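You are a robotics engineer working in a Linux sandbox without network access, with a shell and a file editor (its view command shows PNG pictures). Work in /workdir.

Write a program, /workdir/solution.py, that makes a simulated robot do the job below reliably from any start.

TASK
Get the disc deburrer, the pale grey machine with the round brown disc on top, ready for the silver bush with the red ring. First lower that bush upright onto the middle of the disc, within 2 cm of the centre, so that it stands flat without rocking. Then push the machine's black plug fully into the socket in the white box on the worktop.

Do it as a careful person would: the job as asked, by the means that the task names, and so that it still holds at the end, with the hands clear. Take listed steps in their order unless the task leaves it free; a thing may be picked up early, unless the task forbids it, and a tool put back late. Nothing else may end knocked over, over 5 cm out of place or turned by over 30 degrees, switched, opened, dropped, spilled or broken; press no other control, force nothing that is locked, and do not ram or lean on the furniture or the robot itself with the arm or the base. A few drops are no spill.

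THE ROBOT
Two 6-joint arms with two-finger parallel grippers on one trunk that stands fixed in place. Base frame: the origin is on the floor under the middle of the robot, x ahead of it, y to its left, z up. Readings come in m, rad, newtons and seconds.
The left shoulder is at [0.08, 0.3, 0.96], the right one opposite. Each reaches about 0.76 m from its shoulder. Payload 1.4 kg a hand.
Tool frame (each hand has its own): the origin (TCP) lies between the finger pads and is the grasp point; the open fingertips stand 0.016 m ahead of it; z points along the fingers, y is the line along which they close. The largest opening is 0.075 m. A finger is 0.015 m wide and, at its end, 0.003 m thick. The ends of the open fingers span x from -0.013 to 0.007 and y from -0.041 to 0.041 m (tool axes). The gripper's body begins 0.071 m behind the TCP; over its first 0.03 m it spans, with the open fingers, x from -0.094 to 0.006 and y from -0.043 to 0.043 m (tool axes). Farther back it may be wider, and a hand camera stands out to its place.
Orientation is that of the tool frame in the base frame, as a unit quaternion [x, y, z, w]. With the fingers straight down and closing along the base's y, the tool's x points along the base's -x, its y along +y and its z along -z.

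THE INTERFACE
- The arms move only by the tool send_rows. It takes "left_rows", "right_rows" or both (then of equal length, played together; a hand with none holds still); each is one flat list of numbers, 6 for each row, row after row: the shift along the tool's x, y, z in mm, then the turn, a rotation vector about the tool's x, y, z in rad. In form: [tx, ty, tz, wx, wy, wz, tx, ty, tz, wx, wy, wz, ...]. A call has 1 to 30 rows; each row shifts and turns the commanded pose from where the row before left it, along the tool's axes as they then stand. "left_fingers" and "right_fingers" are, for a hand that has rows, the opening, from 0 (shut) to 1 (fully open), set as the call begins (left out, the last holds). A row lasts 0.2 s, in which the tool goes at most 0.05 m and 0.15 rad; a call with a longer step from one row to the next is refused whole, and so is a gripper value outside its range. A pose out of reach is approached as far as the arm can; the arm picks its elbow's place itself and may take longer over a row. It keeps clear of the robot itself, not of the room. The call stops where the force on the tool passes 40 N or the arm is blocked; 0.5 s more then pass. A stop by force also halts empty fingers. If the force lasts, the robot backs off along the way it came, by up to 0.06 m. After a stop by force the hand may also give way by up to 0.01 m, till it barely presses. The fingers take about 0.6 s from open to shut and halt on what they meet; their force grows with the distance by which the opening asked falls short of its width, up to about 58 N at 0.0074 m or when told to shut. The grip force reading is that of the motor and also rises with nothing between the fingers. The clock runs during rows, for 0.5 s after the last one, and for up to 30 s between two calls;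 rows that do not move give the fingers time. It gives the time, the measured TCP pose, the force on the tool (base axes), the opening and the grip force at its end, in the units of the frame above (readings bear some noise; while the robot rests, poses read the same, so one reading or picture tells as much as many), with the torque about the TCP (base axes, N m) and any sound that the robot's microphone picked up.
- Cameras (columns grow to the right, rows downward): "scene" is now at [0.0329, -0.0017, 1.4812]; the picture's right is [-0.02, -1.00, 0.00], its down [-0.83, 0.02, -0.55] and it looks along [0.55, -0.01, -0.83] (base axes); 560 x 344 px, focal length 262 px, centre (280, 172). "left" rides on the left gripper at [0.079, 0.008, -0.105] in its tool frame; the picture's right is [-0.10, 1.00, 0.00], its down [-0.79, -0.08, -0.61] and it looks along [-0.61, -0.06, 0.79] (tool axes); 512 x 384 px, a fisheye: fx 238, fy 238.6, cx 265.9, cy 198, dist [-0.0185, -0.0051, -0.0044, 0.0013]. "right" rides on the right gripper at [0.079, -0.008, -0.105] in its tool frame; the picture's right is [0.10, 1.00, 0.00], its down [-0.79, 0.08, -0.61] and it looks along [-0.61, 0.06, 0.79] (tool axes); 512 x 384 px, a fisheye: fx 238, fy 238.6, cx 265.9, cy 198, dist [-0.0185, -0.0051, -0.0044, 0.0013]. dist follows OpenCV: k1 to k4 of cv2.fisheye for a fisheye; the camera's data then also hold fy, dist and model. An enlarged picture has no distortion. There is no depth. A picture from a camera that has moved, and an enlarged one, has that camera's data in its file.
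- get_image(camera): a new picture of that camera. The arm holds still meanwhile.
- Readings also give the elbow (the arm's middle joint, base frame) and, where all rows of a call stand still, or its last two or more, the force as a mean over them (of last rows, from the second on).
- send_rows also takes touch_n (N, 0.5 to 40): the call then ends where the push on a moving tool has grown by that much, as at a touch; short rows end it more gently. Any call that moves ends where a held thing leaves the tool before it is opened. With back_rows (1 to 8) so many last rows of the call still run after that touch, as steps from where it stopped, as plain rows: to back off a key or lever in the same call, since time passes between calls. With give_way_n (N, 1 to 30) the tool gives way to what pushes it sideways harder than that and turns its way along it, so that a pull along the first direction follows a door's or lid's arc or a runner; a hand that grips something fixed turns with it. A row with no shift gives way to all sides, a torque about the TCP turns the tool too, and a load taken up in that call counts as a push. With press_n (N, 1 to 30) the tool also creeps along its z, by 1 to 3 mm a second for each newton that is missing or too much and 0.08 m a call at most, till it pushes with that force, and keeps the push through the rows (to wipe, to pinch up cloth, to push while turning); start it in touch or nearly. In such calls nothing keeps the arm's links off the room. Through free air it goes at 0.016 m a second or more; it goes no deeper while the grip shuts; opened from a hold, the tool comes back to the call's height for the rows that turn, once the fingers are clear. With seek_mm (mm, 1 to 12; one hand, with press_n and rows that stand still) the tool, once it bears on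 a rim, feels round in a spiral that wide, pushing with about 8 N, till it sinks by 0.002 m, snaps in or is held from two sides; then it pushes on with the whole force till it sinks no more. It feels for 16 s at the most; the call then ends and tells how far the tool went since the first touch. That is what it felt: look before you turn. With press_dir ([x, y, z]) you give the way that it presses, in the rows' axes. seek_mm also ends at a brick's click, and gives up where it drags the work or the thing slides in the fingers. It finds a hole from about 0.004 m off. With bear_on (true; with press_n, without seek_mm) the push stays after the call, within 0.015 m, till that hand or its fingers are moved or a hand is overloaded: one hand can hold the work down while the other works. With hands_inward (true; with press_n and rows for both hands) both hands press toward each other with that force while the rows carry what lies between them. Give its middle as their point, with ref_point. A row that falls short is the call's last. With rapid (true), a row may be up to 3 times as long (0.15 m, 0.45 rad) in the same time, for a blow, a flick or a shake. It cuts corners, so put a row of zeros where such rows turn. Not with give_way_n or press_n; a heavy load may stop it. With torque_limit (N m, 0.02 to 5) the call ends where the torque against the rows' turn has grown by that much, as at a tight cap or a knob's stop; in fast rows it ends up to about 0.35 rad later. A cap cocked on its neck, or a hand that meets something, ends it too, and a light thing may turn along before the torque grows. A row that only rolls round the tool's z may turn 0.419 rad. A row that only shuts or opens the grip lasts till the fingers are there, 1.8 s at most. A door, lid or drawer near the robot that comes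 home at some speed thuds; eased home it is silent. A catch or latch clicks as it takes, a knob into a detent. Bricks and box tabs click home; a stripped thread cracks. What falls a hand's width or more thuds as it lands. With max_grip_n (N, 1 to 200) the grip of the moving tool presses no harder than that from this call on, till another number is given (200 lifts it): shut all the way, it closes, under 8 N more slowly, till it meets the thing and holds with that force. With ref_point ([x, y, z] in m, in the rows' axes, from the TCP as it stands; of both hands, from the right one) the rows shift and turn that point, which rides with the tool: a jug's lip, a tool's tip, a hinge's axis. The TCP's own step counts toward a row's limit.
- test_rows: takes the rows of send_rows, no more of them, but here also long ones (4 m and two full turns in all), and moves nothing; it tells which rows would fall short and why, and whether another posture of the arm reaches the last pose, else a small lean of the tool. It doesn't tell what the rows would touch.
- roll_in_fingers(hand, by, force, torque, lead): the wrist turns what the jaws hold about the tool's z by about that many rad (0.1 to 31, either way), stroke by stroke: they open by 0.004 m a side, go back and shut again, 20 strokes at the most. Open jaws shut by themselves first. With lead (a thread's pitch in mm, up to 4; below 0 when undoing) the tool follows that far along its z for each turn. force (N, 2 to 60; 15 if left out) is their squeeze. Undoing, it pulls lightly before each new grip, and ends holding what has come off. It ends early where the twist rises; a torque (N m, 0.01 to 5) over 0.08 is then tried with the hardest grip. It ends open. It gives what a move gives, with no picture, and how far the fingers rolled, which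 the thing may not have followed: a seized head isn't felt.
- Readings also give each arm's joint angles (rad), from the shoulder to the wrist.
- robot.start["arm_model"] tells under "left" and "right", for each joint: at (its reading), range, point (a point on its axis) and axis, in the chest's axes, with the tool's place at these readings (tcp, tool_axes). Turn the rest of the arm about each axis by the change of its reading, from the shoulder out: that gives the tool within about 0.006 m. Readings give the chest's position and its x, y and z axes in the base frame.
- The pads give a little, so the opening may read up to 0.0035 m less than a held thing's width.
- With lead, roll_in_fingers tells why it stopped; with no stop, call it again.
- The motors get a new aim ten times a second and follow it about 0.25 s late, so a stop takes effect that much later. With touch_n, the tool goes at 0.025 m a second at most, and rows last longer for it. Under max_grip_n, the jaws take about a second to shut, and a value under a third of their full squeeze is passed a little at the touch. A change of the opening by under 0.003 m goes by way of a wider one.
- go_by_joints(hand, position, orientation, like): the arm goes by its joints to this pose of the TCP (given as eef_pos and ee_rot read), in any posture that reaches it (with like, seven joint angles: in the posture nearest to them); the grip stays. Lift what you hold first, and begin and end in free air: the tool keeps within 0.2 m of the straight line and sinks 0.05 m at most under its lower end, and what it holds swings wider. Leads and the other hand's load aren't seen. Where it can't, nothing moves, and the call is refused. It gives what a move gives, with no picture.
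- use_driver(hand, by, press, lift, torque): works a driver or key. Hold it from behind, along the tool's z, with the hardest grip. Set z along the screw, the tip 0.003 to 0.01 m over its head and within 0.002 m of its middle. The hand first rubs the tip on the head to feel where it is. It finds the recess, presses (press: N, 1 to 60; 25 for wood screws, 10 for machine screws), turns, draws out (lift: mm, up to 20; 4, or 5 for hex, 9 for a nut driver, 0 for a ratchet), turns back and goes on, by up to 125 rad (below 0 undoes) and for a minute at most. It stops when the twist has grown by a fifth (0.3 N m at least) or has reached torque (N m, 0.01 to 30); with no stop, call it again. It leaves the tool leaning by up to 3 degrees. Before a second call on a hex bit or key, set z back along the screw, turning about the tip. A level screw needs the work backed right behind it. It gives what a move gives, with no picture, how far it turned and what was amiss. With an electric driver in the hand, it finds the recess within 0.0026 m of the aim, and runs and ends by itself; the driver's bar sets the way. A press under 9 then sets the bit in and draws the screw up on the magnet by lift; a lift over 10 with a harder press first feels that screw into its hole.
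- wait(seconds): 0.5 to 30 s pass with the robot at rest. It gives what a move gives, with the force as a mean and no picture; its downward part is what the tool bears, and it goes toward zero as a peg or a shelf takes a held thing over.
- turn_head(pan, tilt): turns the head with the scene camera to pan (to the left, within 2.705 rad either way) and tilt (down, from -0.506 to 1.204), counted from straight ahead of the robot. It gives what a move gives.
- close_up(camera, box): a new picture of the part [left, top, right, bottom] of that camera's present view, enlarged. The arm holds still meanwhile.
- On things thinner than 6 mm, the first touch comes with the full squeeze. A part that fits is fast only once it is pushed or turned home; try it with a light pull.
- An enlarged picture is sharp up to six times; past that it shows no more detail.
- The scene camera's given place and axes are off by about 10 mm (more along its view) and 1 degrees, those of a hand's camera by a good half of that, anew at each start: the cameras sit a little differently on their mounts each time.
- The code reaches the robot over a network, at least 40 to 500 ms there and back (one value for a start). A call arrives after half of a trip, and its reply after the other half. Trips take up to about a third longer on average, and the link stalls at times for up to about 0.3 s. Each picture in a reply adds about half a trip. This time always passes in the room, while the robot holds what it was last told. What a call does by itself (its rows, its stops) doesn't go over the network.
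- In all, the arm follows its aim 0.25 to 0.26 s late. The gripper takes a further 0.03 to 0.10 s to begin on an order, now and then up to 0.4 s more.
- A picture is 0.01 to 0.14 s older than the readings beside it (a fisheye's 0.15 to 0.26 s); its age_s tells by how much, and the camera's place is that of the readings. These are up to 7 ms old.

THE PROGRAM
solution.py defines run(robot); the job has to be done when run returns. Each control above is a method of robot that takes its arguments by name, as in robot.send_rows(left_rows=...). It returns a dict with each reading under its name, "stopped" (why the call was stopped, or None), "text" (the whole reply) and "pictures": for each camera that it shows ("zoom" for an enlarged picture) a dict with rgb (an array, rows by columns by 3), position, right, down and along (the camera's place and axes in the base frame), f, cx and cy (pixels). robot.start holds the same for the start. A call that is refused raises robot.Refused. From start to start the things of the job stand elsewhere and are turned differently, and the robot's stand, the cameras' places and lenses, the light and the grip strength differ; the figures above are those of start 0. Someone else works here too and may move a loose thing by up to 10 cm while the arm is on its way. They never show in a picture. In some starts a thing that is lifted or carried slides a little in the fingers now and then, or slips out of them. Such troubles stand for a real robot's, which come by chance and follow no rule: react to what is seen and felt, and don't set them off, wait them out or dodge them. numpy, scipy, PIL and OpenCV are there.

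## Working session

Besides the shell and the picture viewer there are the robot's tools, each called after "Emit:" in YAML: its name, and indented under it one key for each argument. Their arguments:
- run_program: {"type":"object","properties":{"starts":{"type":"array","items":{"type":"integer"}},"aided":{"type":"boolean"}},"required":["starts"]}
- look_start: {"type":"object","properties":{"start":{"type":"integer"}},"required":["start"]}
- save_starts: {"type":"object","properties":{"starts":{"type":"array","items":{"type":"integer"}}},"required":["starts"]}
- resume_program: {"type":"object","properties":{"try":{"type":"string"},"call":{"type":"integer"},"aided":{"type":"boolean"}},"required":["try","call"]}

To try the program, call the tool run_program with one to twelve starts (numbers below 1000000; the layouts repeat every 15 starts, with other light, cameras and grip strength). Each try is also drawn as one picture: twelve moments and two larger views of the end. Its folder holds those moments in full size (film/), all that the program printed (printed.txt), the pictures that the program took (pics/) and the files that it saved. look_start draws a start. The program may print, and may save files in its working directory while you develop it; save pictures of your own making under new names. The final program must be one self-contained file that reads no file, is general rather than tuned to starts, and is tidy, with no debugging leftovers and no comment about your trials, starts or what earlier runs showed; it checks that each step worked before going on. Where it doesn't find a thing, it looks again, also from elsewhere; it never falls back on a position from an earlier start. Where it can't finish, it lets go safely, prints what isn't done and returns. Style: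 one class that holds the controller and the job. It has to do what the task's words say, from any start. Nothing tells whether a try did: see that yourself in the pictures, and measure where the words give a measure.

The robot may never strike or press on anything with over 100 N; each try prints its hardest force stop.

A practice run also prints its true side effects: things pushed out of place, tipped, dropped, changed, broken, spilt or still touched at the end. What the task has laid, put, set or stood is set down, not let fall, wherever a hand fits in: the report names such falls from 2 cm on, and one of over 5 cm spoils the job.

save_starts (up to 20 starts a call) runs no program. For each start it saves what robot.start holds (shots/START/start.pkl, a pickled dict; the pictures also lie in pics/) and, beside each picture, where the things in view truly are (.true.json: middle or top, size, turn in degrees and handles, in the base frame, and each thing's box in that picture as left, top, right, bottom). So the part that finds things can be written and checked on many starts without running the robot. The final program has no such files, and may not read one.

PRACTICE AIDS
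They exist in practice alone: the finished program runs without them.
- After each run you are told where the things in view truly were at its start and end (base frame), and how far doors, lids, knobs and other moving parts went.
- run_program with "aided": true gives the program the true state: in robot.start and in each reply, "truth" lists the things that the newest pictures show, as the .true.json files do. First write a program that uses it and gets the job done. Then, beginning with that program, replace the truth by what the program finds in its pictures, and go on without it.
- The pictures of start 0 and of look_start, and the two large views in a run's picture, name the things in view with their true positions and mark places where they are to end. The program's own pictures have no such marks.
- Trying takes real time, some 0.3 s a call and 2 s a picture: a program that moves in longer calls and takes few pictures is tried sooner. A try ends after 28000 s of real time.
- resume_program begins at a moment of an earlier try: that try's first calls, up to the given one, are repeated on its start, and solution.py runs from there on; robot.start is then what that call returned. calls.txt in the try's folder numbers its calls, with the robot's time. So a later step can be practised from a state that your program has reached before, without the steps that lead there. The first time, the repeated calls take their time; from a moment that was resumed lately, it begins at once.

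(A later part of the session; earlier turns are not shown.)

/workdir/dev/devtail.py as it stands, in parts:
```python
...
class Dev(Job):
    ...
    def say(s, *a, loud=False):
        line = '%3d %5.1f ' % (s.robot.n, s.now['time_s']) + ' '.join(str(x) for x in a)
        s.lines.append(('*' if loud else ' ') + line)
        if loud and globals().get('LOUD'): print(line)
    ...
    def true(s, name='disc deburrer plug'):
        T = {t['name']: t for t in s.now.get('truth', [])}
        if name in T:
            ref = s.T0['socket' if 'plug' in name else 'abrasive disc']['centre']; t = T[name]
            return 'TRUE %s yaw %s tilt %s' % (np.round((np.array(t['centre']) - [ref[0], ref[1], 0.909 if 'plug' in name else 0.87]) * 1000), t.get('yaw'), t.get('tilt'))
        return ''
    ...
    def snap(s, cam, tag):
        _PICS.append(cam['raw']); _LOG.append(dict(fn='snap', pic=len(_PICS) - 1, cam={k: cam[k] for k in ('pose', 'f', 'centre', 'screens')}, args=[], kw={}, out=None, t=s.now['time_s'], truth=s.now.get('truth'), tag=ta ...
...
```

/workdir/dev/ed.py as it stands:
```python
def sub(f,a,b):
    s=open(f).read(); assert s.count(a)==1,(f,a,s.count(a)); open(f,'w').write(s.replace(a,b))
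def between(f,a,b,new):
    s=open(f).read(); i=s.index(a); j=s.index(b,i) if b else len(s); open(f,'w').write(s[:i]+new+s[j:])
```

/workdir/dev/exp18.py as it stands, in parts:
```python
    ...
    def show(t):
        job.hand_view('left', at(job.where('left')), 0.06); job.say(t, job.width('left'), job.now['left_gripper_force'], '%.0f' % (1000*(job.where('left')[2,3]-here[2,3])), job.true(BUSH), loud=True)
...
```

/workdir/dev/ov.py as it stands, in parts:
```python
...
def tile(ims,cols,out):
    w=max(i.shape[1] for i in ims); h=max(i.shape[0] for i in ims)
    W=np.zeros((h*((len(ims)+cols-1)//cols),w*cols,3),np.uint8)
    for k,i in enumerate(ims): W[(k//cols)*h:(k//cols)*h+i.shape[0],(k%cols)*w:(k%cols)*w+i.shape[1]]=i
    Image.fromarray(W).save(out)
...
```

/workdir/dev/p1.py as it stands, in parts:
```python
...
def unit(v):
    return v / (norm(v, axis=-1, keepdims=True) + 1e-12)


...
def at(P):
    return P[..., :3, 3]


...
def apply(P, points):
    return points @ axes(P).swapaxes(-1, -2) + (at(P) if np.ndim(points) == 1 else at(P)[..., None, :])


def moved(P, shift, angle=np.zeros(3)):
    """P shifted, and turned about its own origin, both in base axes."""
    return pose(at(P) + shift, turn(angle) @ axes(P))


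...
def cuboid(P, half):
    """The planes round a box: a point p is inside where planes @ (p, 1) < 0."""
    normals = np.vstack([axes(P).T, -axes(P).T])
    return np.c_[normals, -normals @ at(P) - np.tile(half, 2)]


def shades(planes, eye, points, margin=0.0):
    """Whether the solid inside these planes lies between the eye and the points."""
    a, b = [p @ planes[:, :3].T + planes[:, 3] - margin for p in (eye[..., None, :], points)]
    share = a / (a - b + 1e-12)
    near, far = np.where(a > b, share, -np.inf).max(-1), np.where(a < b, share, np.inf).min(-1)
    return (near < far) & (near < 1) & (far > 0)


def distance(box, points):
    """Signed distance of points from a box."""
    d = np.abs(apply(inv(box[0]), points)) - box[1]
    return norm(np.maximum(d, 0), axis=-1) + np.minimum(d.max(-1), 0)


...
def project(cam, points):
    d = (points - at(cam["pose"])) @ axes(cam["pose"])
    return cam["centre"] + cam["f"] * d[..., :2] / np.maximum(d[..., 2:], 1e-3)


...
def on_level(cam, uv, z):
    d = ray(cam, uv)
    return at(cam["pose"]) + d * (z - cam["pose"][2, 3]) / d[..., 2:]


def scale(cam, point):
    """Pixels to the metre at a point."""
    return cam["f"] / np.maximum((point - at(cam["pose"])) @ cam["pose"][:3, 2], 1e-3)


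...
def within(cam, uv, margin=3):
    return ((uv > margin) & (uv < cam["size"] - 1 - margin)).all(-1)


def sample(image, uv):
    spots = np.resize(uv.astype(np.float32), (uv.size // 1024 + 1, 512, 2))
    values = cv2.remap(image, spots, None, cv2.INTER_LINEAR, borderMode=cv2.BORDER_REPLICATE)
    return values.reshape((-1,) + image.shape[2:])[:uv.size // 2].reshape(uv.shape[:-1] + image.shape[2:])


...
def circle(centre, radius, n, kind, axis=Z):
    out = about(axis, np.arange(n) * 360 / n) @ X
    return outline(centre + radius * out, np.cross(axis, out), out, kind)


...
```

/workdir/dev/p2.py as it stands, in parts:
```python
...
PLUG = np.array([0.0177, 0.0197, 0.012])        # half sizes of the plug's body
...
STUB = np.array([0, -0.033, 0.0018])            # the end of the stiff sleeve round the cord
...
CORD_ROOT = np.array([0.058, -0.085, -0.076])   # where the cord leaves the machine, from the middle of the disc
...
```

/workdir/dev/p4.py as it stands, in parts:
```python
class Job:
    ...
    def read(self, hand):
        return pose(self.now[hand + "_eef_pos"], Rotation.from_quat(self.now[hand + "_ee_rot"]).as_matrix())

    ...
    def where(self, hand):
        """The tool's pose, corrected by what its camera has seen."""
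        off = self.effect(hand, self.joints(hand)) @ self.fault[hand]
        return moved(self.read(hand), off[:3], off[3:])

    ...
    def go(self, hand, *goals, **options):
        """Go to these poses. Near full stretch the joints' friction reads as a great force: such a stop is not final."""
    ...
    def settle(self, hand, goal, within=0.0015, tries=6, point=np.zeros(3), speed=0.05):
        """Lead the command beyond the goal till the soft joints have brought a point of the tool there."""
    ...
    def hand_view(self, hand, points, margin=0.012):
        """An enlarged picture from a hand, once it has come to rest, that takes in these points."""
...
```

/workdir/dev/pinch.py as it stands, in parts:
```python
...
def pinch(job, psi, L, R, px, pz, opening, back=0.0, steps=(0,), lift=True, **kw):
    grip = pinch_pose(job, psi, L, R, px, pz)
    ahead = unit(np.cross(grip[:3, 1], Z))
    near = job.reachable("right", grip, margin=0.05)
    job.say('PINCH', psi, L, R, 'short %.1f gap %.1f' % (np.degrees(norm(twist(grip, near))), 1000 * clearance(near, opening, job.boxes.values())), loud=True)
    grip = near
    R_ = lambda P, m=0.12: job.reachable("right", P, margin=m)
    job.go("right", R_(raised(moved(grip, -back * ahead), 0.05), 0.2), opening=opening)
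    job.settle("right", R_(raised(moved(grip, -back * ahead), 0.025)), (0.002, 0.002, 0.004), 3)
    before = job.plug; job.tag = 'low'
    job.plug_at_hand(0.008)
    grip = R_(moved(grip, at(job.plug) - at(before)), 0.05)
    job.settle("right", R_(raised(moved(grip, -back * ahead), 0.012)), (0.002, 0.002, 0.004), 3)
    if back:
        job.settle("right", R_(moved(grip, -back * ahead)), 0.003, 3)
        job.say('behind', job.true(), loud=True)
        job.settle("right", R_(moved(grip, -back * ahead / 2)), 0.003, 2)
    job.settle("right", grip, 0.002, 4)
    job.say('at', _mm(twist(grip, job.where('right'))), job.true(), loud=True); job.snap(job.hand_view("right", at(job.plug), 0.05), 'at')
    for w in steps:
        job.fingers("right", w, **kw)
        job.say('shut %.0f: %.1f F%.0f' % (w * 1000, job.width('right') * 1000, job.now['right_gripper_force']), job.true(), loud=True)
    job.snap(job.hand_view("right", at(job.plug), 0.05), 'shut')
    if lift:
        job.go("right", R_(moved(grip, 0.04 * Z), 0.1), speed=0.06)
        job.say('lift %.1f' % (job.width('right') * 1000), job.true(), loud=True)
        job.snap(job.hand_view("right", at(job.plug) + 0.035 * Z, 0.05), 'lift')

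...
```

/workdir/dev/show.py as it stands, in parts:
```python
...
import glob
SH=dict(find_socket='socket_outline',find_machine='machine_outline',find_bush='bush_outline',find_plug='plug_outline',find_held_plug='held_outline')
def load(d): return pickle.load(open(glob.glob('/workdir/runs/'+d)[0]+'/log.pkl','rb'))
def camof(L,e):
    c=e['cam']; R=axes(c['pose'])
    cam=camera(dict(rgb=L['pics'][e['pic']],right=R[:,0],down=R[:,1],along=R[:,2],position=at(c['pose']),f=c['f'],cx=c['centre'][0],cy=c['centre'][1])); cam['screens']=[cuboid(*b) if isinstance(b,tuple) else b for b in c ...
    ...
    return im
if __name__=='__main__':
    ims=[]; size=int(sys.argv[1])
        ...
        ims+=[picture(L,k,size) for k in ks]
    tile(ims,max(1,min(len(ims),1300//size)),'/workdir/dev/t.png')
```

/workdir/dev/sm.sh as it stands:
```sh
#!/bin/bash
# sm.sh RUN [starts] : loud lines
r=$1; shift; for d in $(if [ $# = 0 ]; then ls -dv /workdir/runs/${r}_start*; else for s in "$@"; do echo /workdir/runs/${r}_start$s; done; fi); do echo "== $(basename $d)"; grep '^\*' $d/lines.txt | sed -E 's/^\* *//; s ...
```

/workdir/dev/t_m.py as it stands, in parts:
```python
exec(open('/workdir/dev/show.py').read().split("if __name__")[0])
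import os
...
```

Emit:
resume_program:
  try: "048_start10"
  call: 64
  aided: true

```text
start 10: the program ran to its end; ended at 372 s after 175 calls; force stops 0; side effects: deburrer cord is still touched; picture: runs/060_start10/film.png
truly, at the start (base frame, m): red-ringed short bush middle [0.524, 0.077, 0.899], turned 143.0 degrees; abrasive disc middle [0.547, -0.05, 0.961], turned to 0.0 degrees (shut 0.0, open 360.0); disc deburrer plug middle [0.599, -0.232, 0.891], turned 114.0 degrees; socket middle [0.507, -0.197, 0.898], turned 90.0 degrees; disc deburrer cord middle [0.617, -0.189, 0.887]; reject bin middle [0.59, 0.21, 0.915], turned 90.0 degrees; suction head middle [0.545, -0.58, 0.89], turned 90.0 degrees; vent button middle [0.545, -0.58, 0.922], slid to -0.0 (shut 0.0, open 0.003); machined bush middle [0.75, -0.192, 0.902], turned 90.0 degrees; finished part carrier middle [0.75, -0.16, 0.876], turned 90.0 degrees; square cover plate middle [0.826, -0.36, 0.871], turned 86.0 degrees; machined bush middle [0.818, -0.192, 0.902], turned 90.0 degrees
truly, at the end (base frame, m): red-ringed short bush middle [0.539, -0.045, 0.995], turned 153.0 degrees; abrasive disc middle [0.547, -0.05, 0.961], turned to 0.1 degrees (shut 0.0, open 360.0); disc deburrer plug middle [0.611, -0.234, 0.892], turned 124.0 degrees; socket middle [0.507, -0.197, 0.898], turned 90.0 degrees; disc deburrer cord middle [0.622, -0.186, 0.886]; machined bush middle [0.75, -0.192, 0.902], turned 90.0 degrees; finished part carrier middle [0.75, -0.16, 0.876], turned 90.0 degrees; machined bush middle [0.818, -0.192, 0.902], turned 90.0 degrees; machined bush middle [0.818, -0.127, 0.902], turned 90.0 degrees; square cover plate middle [0.826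, -0.36, 0.871], turned 86.0 degrees; reject bin middle [0.59, 0.21, 0.915], turned 90.0 degrees; square cover plate middle [0.828, -0.465, 0.871], turned 91.0 degrees; suction head middle [0.545, -0.58, 0.89], turned 90.0 degrees; vent button middle [0.545, -0.58, 0.922], slid to -0.0 (shut 0.0, open 0.003); parts scale middle [0.82, 0.04, 0.879], turned 90.0 degrees; lid middle [0.83, 0.22, 0.933], turned 90.0 degrees
truly, parts that move: abrasive disc turns from 0 (shut) to 360 (open) degrees: 0 at the start, 0 to 0.1 on the way, 0.1 at the end; vent button slides from 0 (shut) to 3 (open) mm: -0 at the start, -0 to -0 on the way, -0 at the end
```

```bash
cd /workdir/dev; W=150 bash sm.sh 060
```

```text
== 060_start10
78 TRIAL 0 35 25 200 w0 43 miss [6.9 3.4 11.8] T [92 -35 -18] yaw 114 tilt 2
82 -> [41.4 41.4] T [93 -36 -17] yaw 114 tilt 2 TRUE [93 -36 -17] yaw 114 tilt 2
101 TRIAL 0 35 25 7 w0 43.2 miss [7.2 1.8 11.7] T [97 -38 -18] yaw 121 tilt 2
106 -> [42.5 42.5 41.4] T [98 -40 -17] yaw 124 tilt 1 TRUE [98 -40 -17] yaw 124 tilt 2
124 TRIAL 30 35 0 200 w0 48.3 miss [-0.1 0 2 ] T [99 -37 -18] yaw 123 tilt 2
128 -> [35.6 35.6] T [97 -33 -17] yaw 104 tilt 2 TRUE [97 -33 -17] yaw 104 tilt 2
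145 TRIAL 30 35 0 7 w0 50.9 miss [1.5 0.7 -0.8] T [91 -34 -18] yaw 113 tilt 3
150 -> [49.3 49.3 35.6] T [91 -33 -18] yaw 111 tilt 2 TRUE [95 -25 -17] yaw 88 tilt 3
167 TRIAL 35 35 20 200 w0 56.6 miss [1.3 3.5 8.2] T [91 -34 -18] yaw 112 tilt 3
171 -> [55.4 55.4] T [94 -40 -18] yaw 111 tilt 4 TRUE [94 -40 -18] yaw 111 tilt 4
191 TRIAL 48 35 18 200 w0 57.6 miss [1.3 1.9 8.9] T [94 -37 -17] yaw 113 tilt 11
195 -> [56.5 56.5] T [93 -40 -18] yaw 114 tilt 1 TRUE [93 -40 -18] yaw 114 tilt 1
211 TRIAL 0 35 33 200 w0 45.5 miss [4.6 7.1 24.6] T [87 -36 -18] yaw 110 tilt 1
215 -> [41.8 41.8] T [90 -41 -18] yaw 117 tilt 1 TRUE [90 -41 -18] yaw 117 tilt 1
232 TRIAL 58 35 0 200 w0 52.4 miss [0.7 -0.2 1.6] T [98 -38 -18] yaw 120 tilt 5
236 -> [52.9 52.9] T [96 -37 -18] yaw 114 tilt 4 TRUE [96 -37 -18] yaw 114 tilt 4
```

```bash
cd /workdir/dev
cat > t_cord.py <<'E'
exec(open('/workdir/dev/show.py').read().split("if __name__")[0])
def streaks(cam, point):
    pixels = scale(cam, point)
    grey = np.log(cam["grey"])
    disc = cv2.getStructuringElement(cv2.MORPH_ELLIPSE, (int(0.011 * pixels) | 1,) * 2)
    dark = np.clip((cv2.morphologyEx(grey, cv2.MORPH_CLOSE, disc) - grey) / 0.35, 0, 1)
    return cv2.GaussianBlur(dark, (0, 0), 0.0015 * pixels)
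def find_cord(cams, plug, root, out, table, boxes):
    rng, share = np.random.default_rng(0), np.linspace(0, 1, 30)[:, None]
    weights = np.array([1, 4, 6, 4, 1]) * share ** np.arange(5) * (1 - share) ** np.arange(4, -1, -1)
    ends, maps = (apply(plug, STUB), root), [streaks(cam, at(plug)) for cam in cams]
    knots = np.linspace(*ends, 5) + rng.normal(size=(20000, 5, 3)) * np.outer([0, 1, 1, 1, 0], [0.05, 0.05, 0.03])
    for step in np.geomspace(0.02, 0.003, 9):
        cords = weights @ knots
        cords[..., 2] = np.maximum(cords[..., 2], table + 0.003)
        lengths = norm(np.gradient(cords, axis=1), axis=-1)
        score = -((lengths.sum(1) - 0.14) / 0.03) ** 2 * 0.1
        score -= 30 * np.maximum(0.002 - np.min([distance(b, cords[:, 2:-2]) for b in boxes], 0), 0).mean(1) * 5
        score -= 0.1 * (norm(np.diff(unit(np.diff(cords, axis=1)), axis=1), axis=-1) ** 2).sum(1)
        for cam, dark in zip(cams, maps):
            uv = project(cam, cords)
            shown = within(cam, uv)
            for s in cam["screens"] + [cuboid(plug, PLUG + 0.001)]:
                shown &= ~shades(s, at(cam["pose"]), cords)
            behind = shades(cuboid(plug, PLUG + 0.001), at(cam["pose"]), cords + (cords - at(cam["pose"])))
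            score += np.average(np.where(shown & ~behind, sample(dark, uv), 0.45), 1, lengths)
        best = np.argsort(-score)[:150]
        knots = np.repeat(knots[best], 20, 0)
        knots[np.arange(3000) % 20 > 0] += (rng.normal(size=(2850, 5, 3)) * np.outer([0, 1, 1, 1, 0], [step] * 3))
    return cords[best[0]], score[best[0]], maps
if __name__=='__main__':
  ims=[]
  for d in sys.argv[1:]:
    L=load(d); S=L['state']; E=[[e for e in L['log'] if e['tag']==t and e['fn']=='find_plug'][0] for t in ('head2','hover')]
    cams=[camof(L,e) for e in E]; plug=E[1]['out']['pose']
    cams[0]['pose']=moved(cams[0]['pose'],at(plug)-at(E[0]['out']['pose']))
    t=time.time(); cord,sc,maps=find_cord(cams,plug,apply(S['machine'],CORD_ROOT),0,S['table'],[(plug,PLUG),S['boxes']['socket'],S['boxes']['case']])
    print(d,'%.2f len %.0f t%.1f'%(sc,1000*norm(np.diff(cord,axis=0),axis=1).sum(),time.time()-t),np.round(apply(inv(plug),cord)[[2,4,7,11,16]]*1000).astype(int).tolist())
    for e,c in zip(E,cams):
        im=gam(L['pics'][e['pic']],0.7).copy()
        for q in project(c,cord): cv2.circle(im,tuple(int(x) for x in q),3,(255,255,0),-1)
        if im.shape[0]!=344: im=im[::-1,::-1]
        else: im=im[:,40:40+400]
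        ims.append(cv2.resize(im,(215,200),interpolation=cv2.INTER_AREA))
  tile(ims,6,'/workdir/dev/t.png')
E
OMP_NUM_THREADS=1 python3 t_cord.py 058_start11 058_start14 058_start5 049_start8 049_start1 049_start13 049_start2 049_start3 048_start9 048_start7 047_start0 047_start6 047_start4 048_start10 048_start12
```

```text
058_start11 1.09 len 122 t4.2 [[9, -35, -7], [17, -36, -11], [28, -33, -10], [41, -29, -4], [49, -27, 0]]
058_start14 1.39 len 119 t4.1 [[-14, -24, -7], [-25, -18, -15], [-35, -12, -22], [-43, -6, -29], [-50, -1, -32]]
058_start5 1.45 len 134 t3.4 [[1, -46, 9], [-2, -56, 14], [-9, -67, 18], [-19, -74, 17], [-26, -75, 9]]
049_start8 1.27 len 107 t3.5 [[8, -37, 2], [14, -38, 2], [20, -37, 1], [20, -34, 1], [9, -36, 0]]
049_start1 1.34 len 142 t3.3 [[14, -22, 6], [24, -9, 8], [33, 11, 8], [39, 36, 6], [39, 58, 5]]
049_start13 1.57 len 124 t3.5 [[-1, -25, -9], [-4, -19, -16], [-10, -12, -20], [-19, -3, -18], [-26, 12, -15]]
049_start2 1.52 len 118 t3.3 [[-7, -26, -11], [-12, -17, -18], [-15, -5, -22], [-14, 11, -20], [-10, 25, -19]]
049_start3 1.49 len 126 t3.4 [[-5, -34, -4], [-9, -32, -9], [-13, -28, -14], [-18, -17, -17], [-22, -1, -17]]
048_start9 1.44 len 136 t2.9 [[-14, -26, 12], [-24, -22, 15], [-34, -20, 12], [-40, -18, 1], [-41, -10, -13]]
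048_start7 1.33 len 136 t3.0 [[13, -34, -7], [20, -30, -13], [24, -18, -17], [22, 3, -19], [20, 30, -19]]
047_start0 1.30 len 141 t3.5 [[21, -36, 5], [36, -36, 5], [49, -33, 0], [56, -24, -5], [55, -8, -4]]
047_start6 1.31 len 138 t3.2 [[-12, -30, -1], [-22, -27, -5], [-33, -25, -14], [-42, -27, -23], [-43, -36, -28]]
047_start4 1.35 len 130 t2.9 [[10, -46, -7], [19, -53, -15], [30, -59, -22], [40, -58, -24], [46, -51, -15]]
048_start10 1.41 len 136 t2.9 [[9, -23, 16], [16, -18, 23], [25, -19, 26], [34, -29, 21], [42, -46, 10]]
048_start12 1.25 len 124 t3.2 [[6, -17, -14], [10, -6, -23], [11, 5, -27], [11, 13, -23], [11, 22, -15]]
```

View /workdir/dev/t.png

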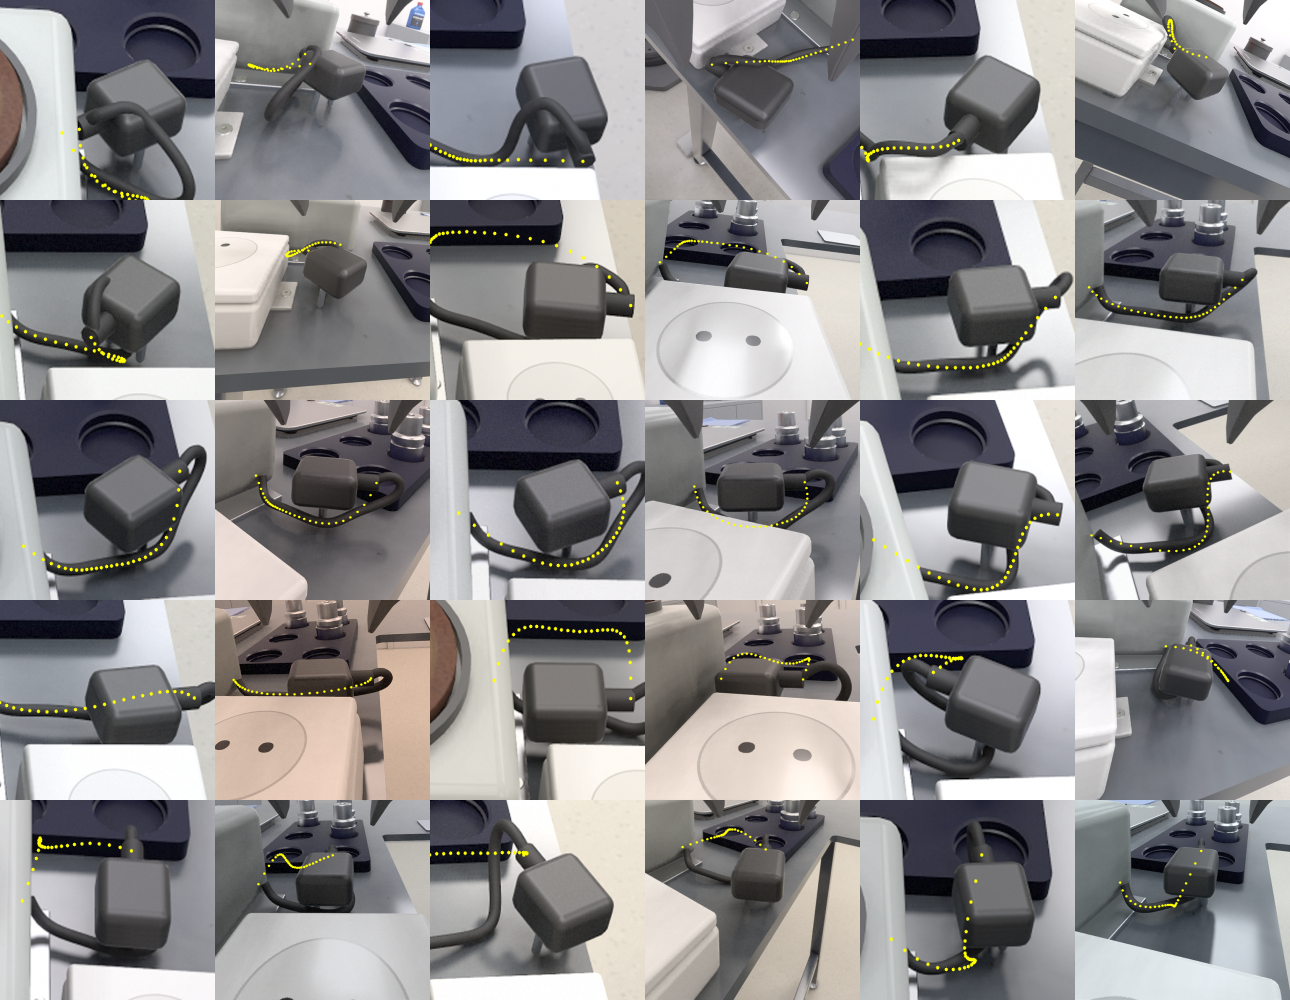

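```bash
cd /workdir/dev; cat > t_tri.py <<'E'
exec(open('/workdir/dev/show.py').read().split("if __name__")[0])
def tri(d,k1,p1,k2,p2):
    L=load(d); E=[[e for e in L['log'] if e['pic']==k][0] for k in (k1,k2)]
    c1,c2=[camof(L,e) for e in E]; plug=E[1]['out']['pose']; c1['pose']=moved(c1['pose'],at(plug)-at(E[0]['out']['pose']))
    s1=c1['size'][0]/430; s2=c2['size'][0]/430
    p1=np.array(p1)*s1; p2=c2['size']-1-np.array(p2)*s2
    p2=np.vstack([np.linspace(a,b,20) for a,b in zip(p2,p2[1:])])
    for q in p1:
        pts=np.array([on_level(c1,q,z) for z in np.arange(-0.03,0.025,0.0005)+plug[2,3]])
        dd=norm(project(c2,pts)[:,None]-p2,axis=-1).min(1)
        print(np.round(apply(inv(plug),pts[dd.argmin()])*1000), '%.1f'%dd.min())
tri('058_start11',14,[(170,158),(195,143),(222,142),(245,157),(270,182),(292,212),(303,238)],16,[(195,103),(204,112),(190,135),(165,165),(135,195),(115,222),(105,250)])
E
python3 t_tri.py
```

```text
[ -0. -22.   3.] 0.4
[  4. -16.  11.] 1.3
[ 10. -10.  14.] 2.9
[17. -5. 11.] 1.2
[27. -1.  6.] 1.3
[38.  2. -0.] 1.4
[45.  3. -7.] 1.4
```

```bash
cd /workdir/dev; python3 - <<'E'
exec(open('ed.py').read())
sub('pinch.py','''        job.settle("right", R_(moved(grip, -back * ahead / 2)), 0.003, 2)
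''','''        for share in (0.66, 0.33):
            job.go("right", R_(moved(grip, -back * ahead * share)), speed=0.03)
            job.settle("right", R_(moved(grip, -back * ahead * share)), 0.003, 2)
            job.snap(job.hand_view("right", at(job.plug), 0.05), 'slide'); job.say('slide', job.true(), loud=True)
''')
E
cat pinch.py - <<'E' | bash mk.sh
RESUME=('058_start11',70)
def main(job):
    pinch(job, 42, 48, 11, -0.004, 0.002, 0.064, back=0.05)
E
```

```text
(no output)
```

Emit:
resume_program:
  try: "058_start11"
  call: 70
  aided: true

```text
start 11: the program ran to its end; ended at 200 s after 33 calls; force stops 0; side effects: none; picture: runs/061_start11/film.png
truly, at the start (base frame, m): red-ringed short bush middle [0.511, 0.219, 0.899], turned 3.0 degrees; abrasive disc middle [0.597, 0.0, 0.961], turned to 0.0 degrees (shut 0.0, open 360.0); disc deburrer plug middle [0.666, -0.121, 0.891], turned -148.0 degrees; socket middle [0.557, -0.147, 0.898], turned 90.0 degrees; reject bin middle [0.64, 0.26, 0.915], turned 90.0 degrees; suction head middle [0.595, -0.53, 0.89], turned 90.0 degrees; disc deburrer cord middle [0.642, -0.119, 0.892]; vent button middle [0.595, -0.53, 0.922], slid to -0.0 (shut 0.0, open 0.003); machined bush middle [0.8, -0.142, 0.902], turned 90.0 degrees; finished part carrier middle [0.8, -0.11, 0.876], turned 90.0 degrees
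truly, at the end (base frame, m): red-ringed short bush middle [0.593, 0.002, 0.995], turned 0.0 degrees; abrasive disc middle [0.597, 0.0, 0.961], turned to 2.7 degrees (shut 0.0, open 360.0); disc deburrer plug middle [0.688, -0.098, 0.89], turned -152.0 degrees; socket middle [0.557, -0.147, 0.898], turned 90.0 degrees; disc deburrer cord middle [0.642, -0.109, 0.9]; machined bush middle [0.804, -0.141, 0.902], turned 89.0 degrees; finished part carrier middle [0.804, -0.109, 0.876], turned 89.0 degrees; machined bush middle [0.871, -0.142, 0.902], turned 89.0 degrees; machined bush middle [0.872, -0.077, 0.902], turned 89.0 degrees; reject bin middle [0.64, 0.26, 0.915], turned 90.0 degrees; square cover plate middle [0.876, -0.31, 0.871], turned 86.0 degrees; parts scale middle [0.87, 0.09, 0.879], turned 90.0 degrees; square cover plate middle [0.878, -0.415, 0.871], turned 91.0 degrees; suction head middle [0.595, -0.53, 0.89], turned 90.0 degrees
truly, parts that move: abrasive disc turns from 0 (shut) to 360 (open) degrees: 0 at the start, 0 to 2.7 on the way, 2.7 at the end; vent button slides from 0 (shut) to 3 (open) mm: -0 at the start, -0 to -0 on the way, -0 at the end; parts scale tare button slides from 0 (shut) to 2 (open) mm: -0 at the start, -0 to -0 on the way, -0 at the end
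```

```bash
cd /workdir/dev; W=150 bash sm.sh 061; python3 show.py 325 '061_start11@1:'
```

```text
== 061_start11
70 PINCH 42 48 11 short 2.4 gap 3.2
81 behind T [109 26 -18] yaw -148 tilt 0
86 slide T [111 31 -18] yaw -145 tilt 17
91 slide T [137 45 -18] yaw -159 tilt 45
95 at [1.5 0.8 2.5 0.1 -0.6 -0 ] T [138 47 -18] yaw -160 tilt 48
98 shut 0: 0 F43 T [137 50 -14] yaw -170 tilt 63
101 lift 0 T [131 49 -19] yaw -152 tilt 44
```

View /workdir/dev/t.png

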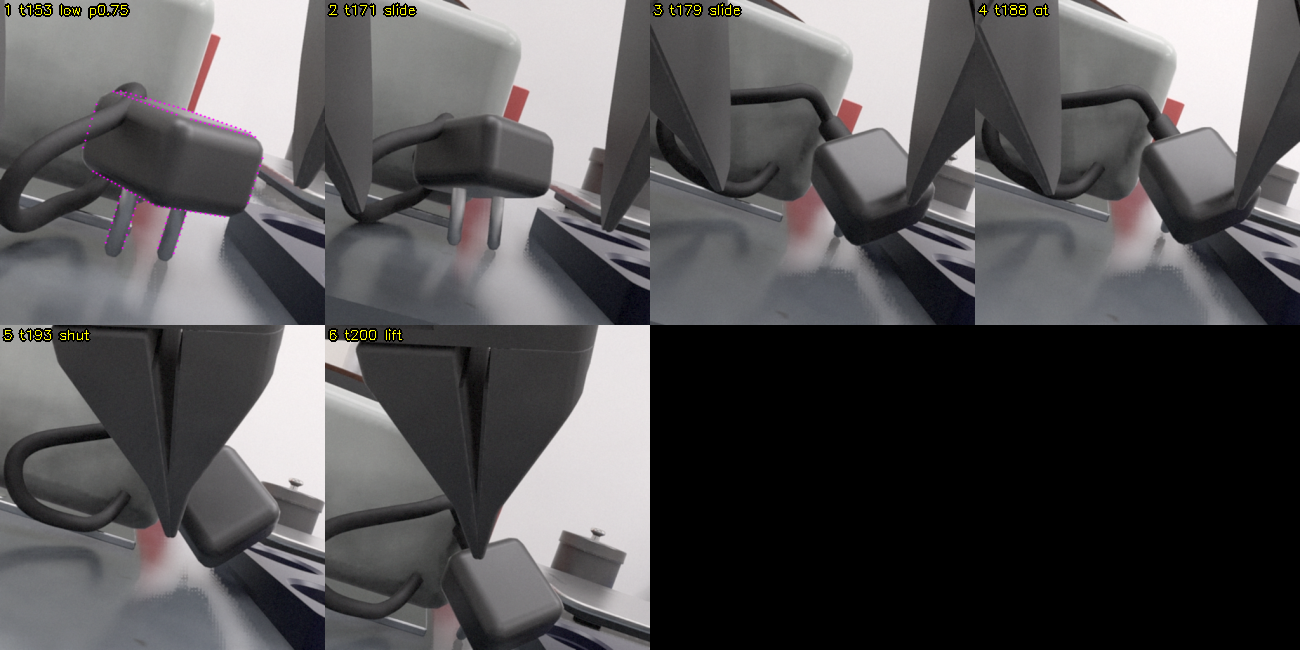

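```bash
cd /workdir/dev; ls; wc -l p?.py devtail.py; cat mk.sh
```

```text
all.png
base.py
bench.pkl
bench.py
bench_out.pkl
data.py
devtail.py
dv.py
ed.py
exp1.py
exp10.py
exp11.py
exp12.py
exp13.py
exp14.py
exp15.py
exp16.py
exp17.py
exp18.py
exp2.py
exp3.py
exp4.py
exp5.py
exp6.py
exp7.py
exp8.py
exp9.py
geo.py
ident.py
kin.py
mk.sh
old
ov.py
p1.py
p2.py
p3.py
p4.py
p5.py
p6.py
pinch.py
plugs.pkl
reach.py
show.py
sm.sh
t.png
t2.png
t_all.py
t_b.py
t_bush.py
t_col.py
t_cord.py
t_dbg.py
t_fl.py
t_fuse.py
t_gen.py
t_ik.py
t_lay.py
t_lf.py
t_ly.py
t_m.py
t_mach.py
t_model.py
t_mv.py
t_or.py
t_pb.py
t_plan.py
t_plan2.py
t_plug.py
t_plug2.py
t_plug3.py
t_reach.py
t_reach_b.py
t_seam.py
t_site.py
t_sock.py
t_sock2.py
t_sock3.py
t_stick.py
t_tip.py
t_tri.py
t_v.py
t_x.py
tile.py
vis.py
z0.png
  256 p1.py
  242 p2.py
  135 p3.py
  259 p4.py
  171 p5.py
  303 p6.py
   95 devtail.py
 1461 total
#!/bin/bash
# usage: mk.sh < "def main(job)" : dev build
cd /workdir/dev; cat p1.py p2.py p3.py p4.py $(ls p5.py p6.py 2>/dev/null) devtail.py - > /workdir/solution.py; python3 -m py_compile /workdir/solution.py
```

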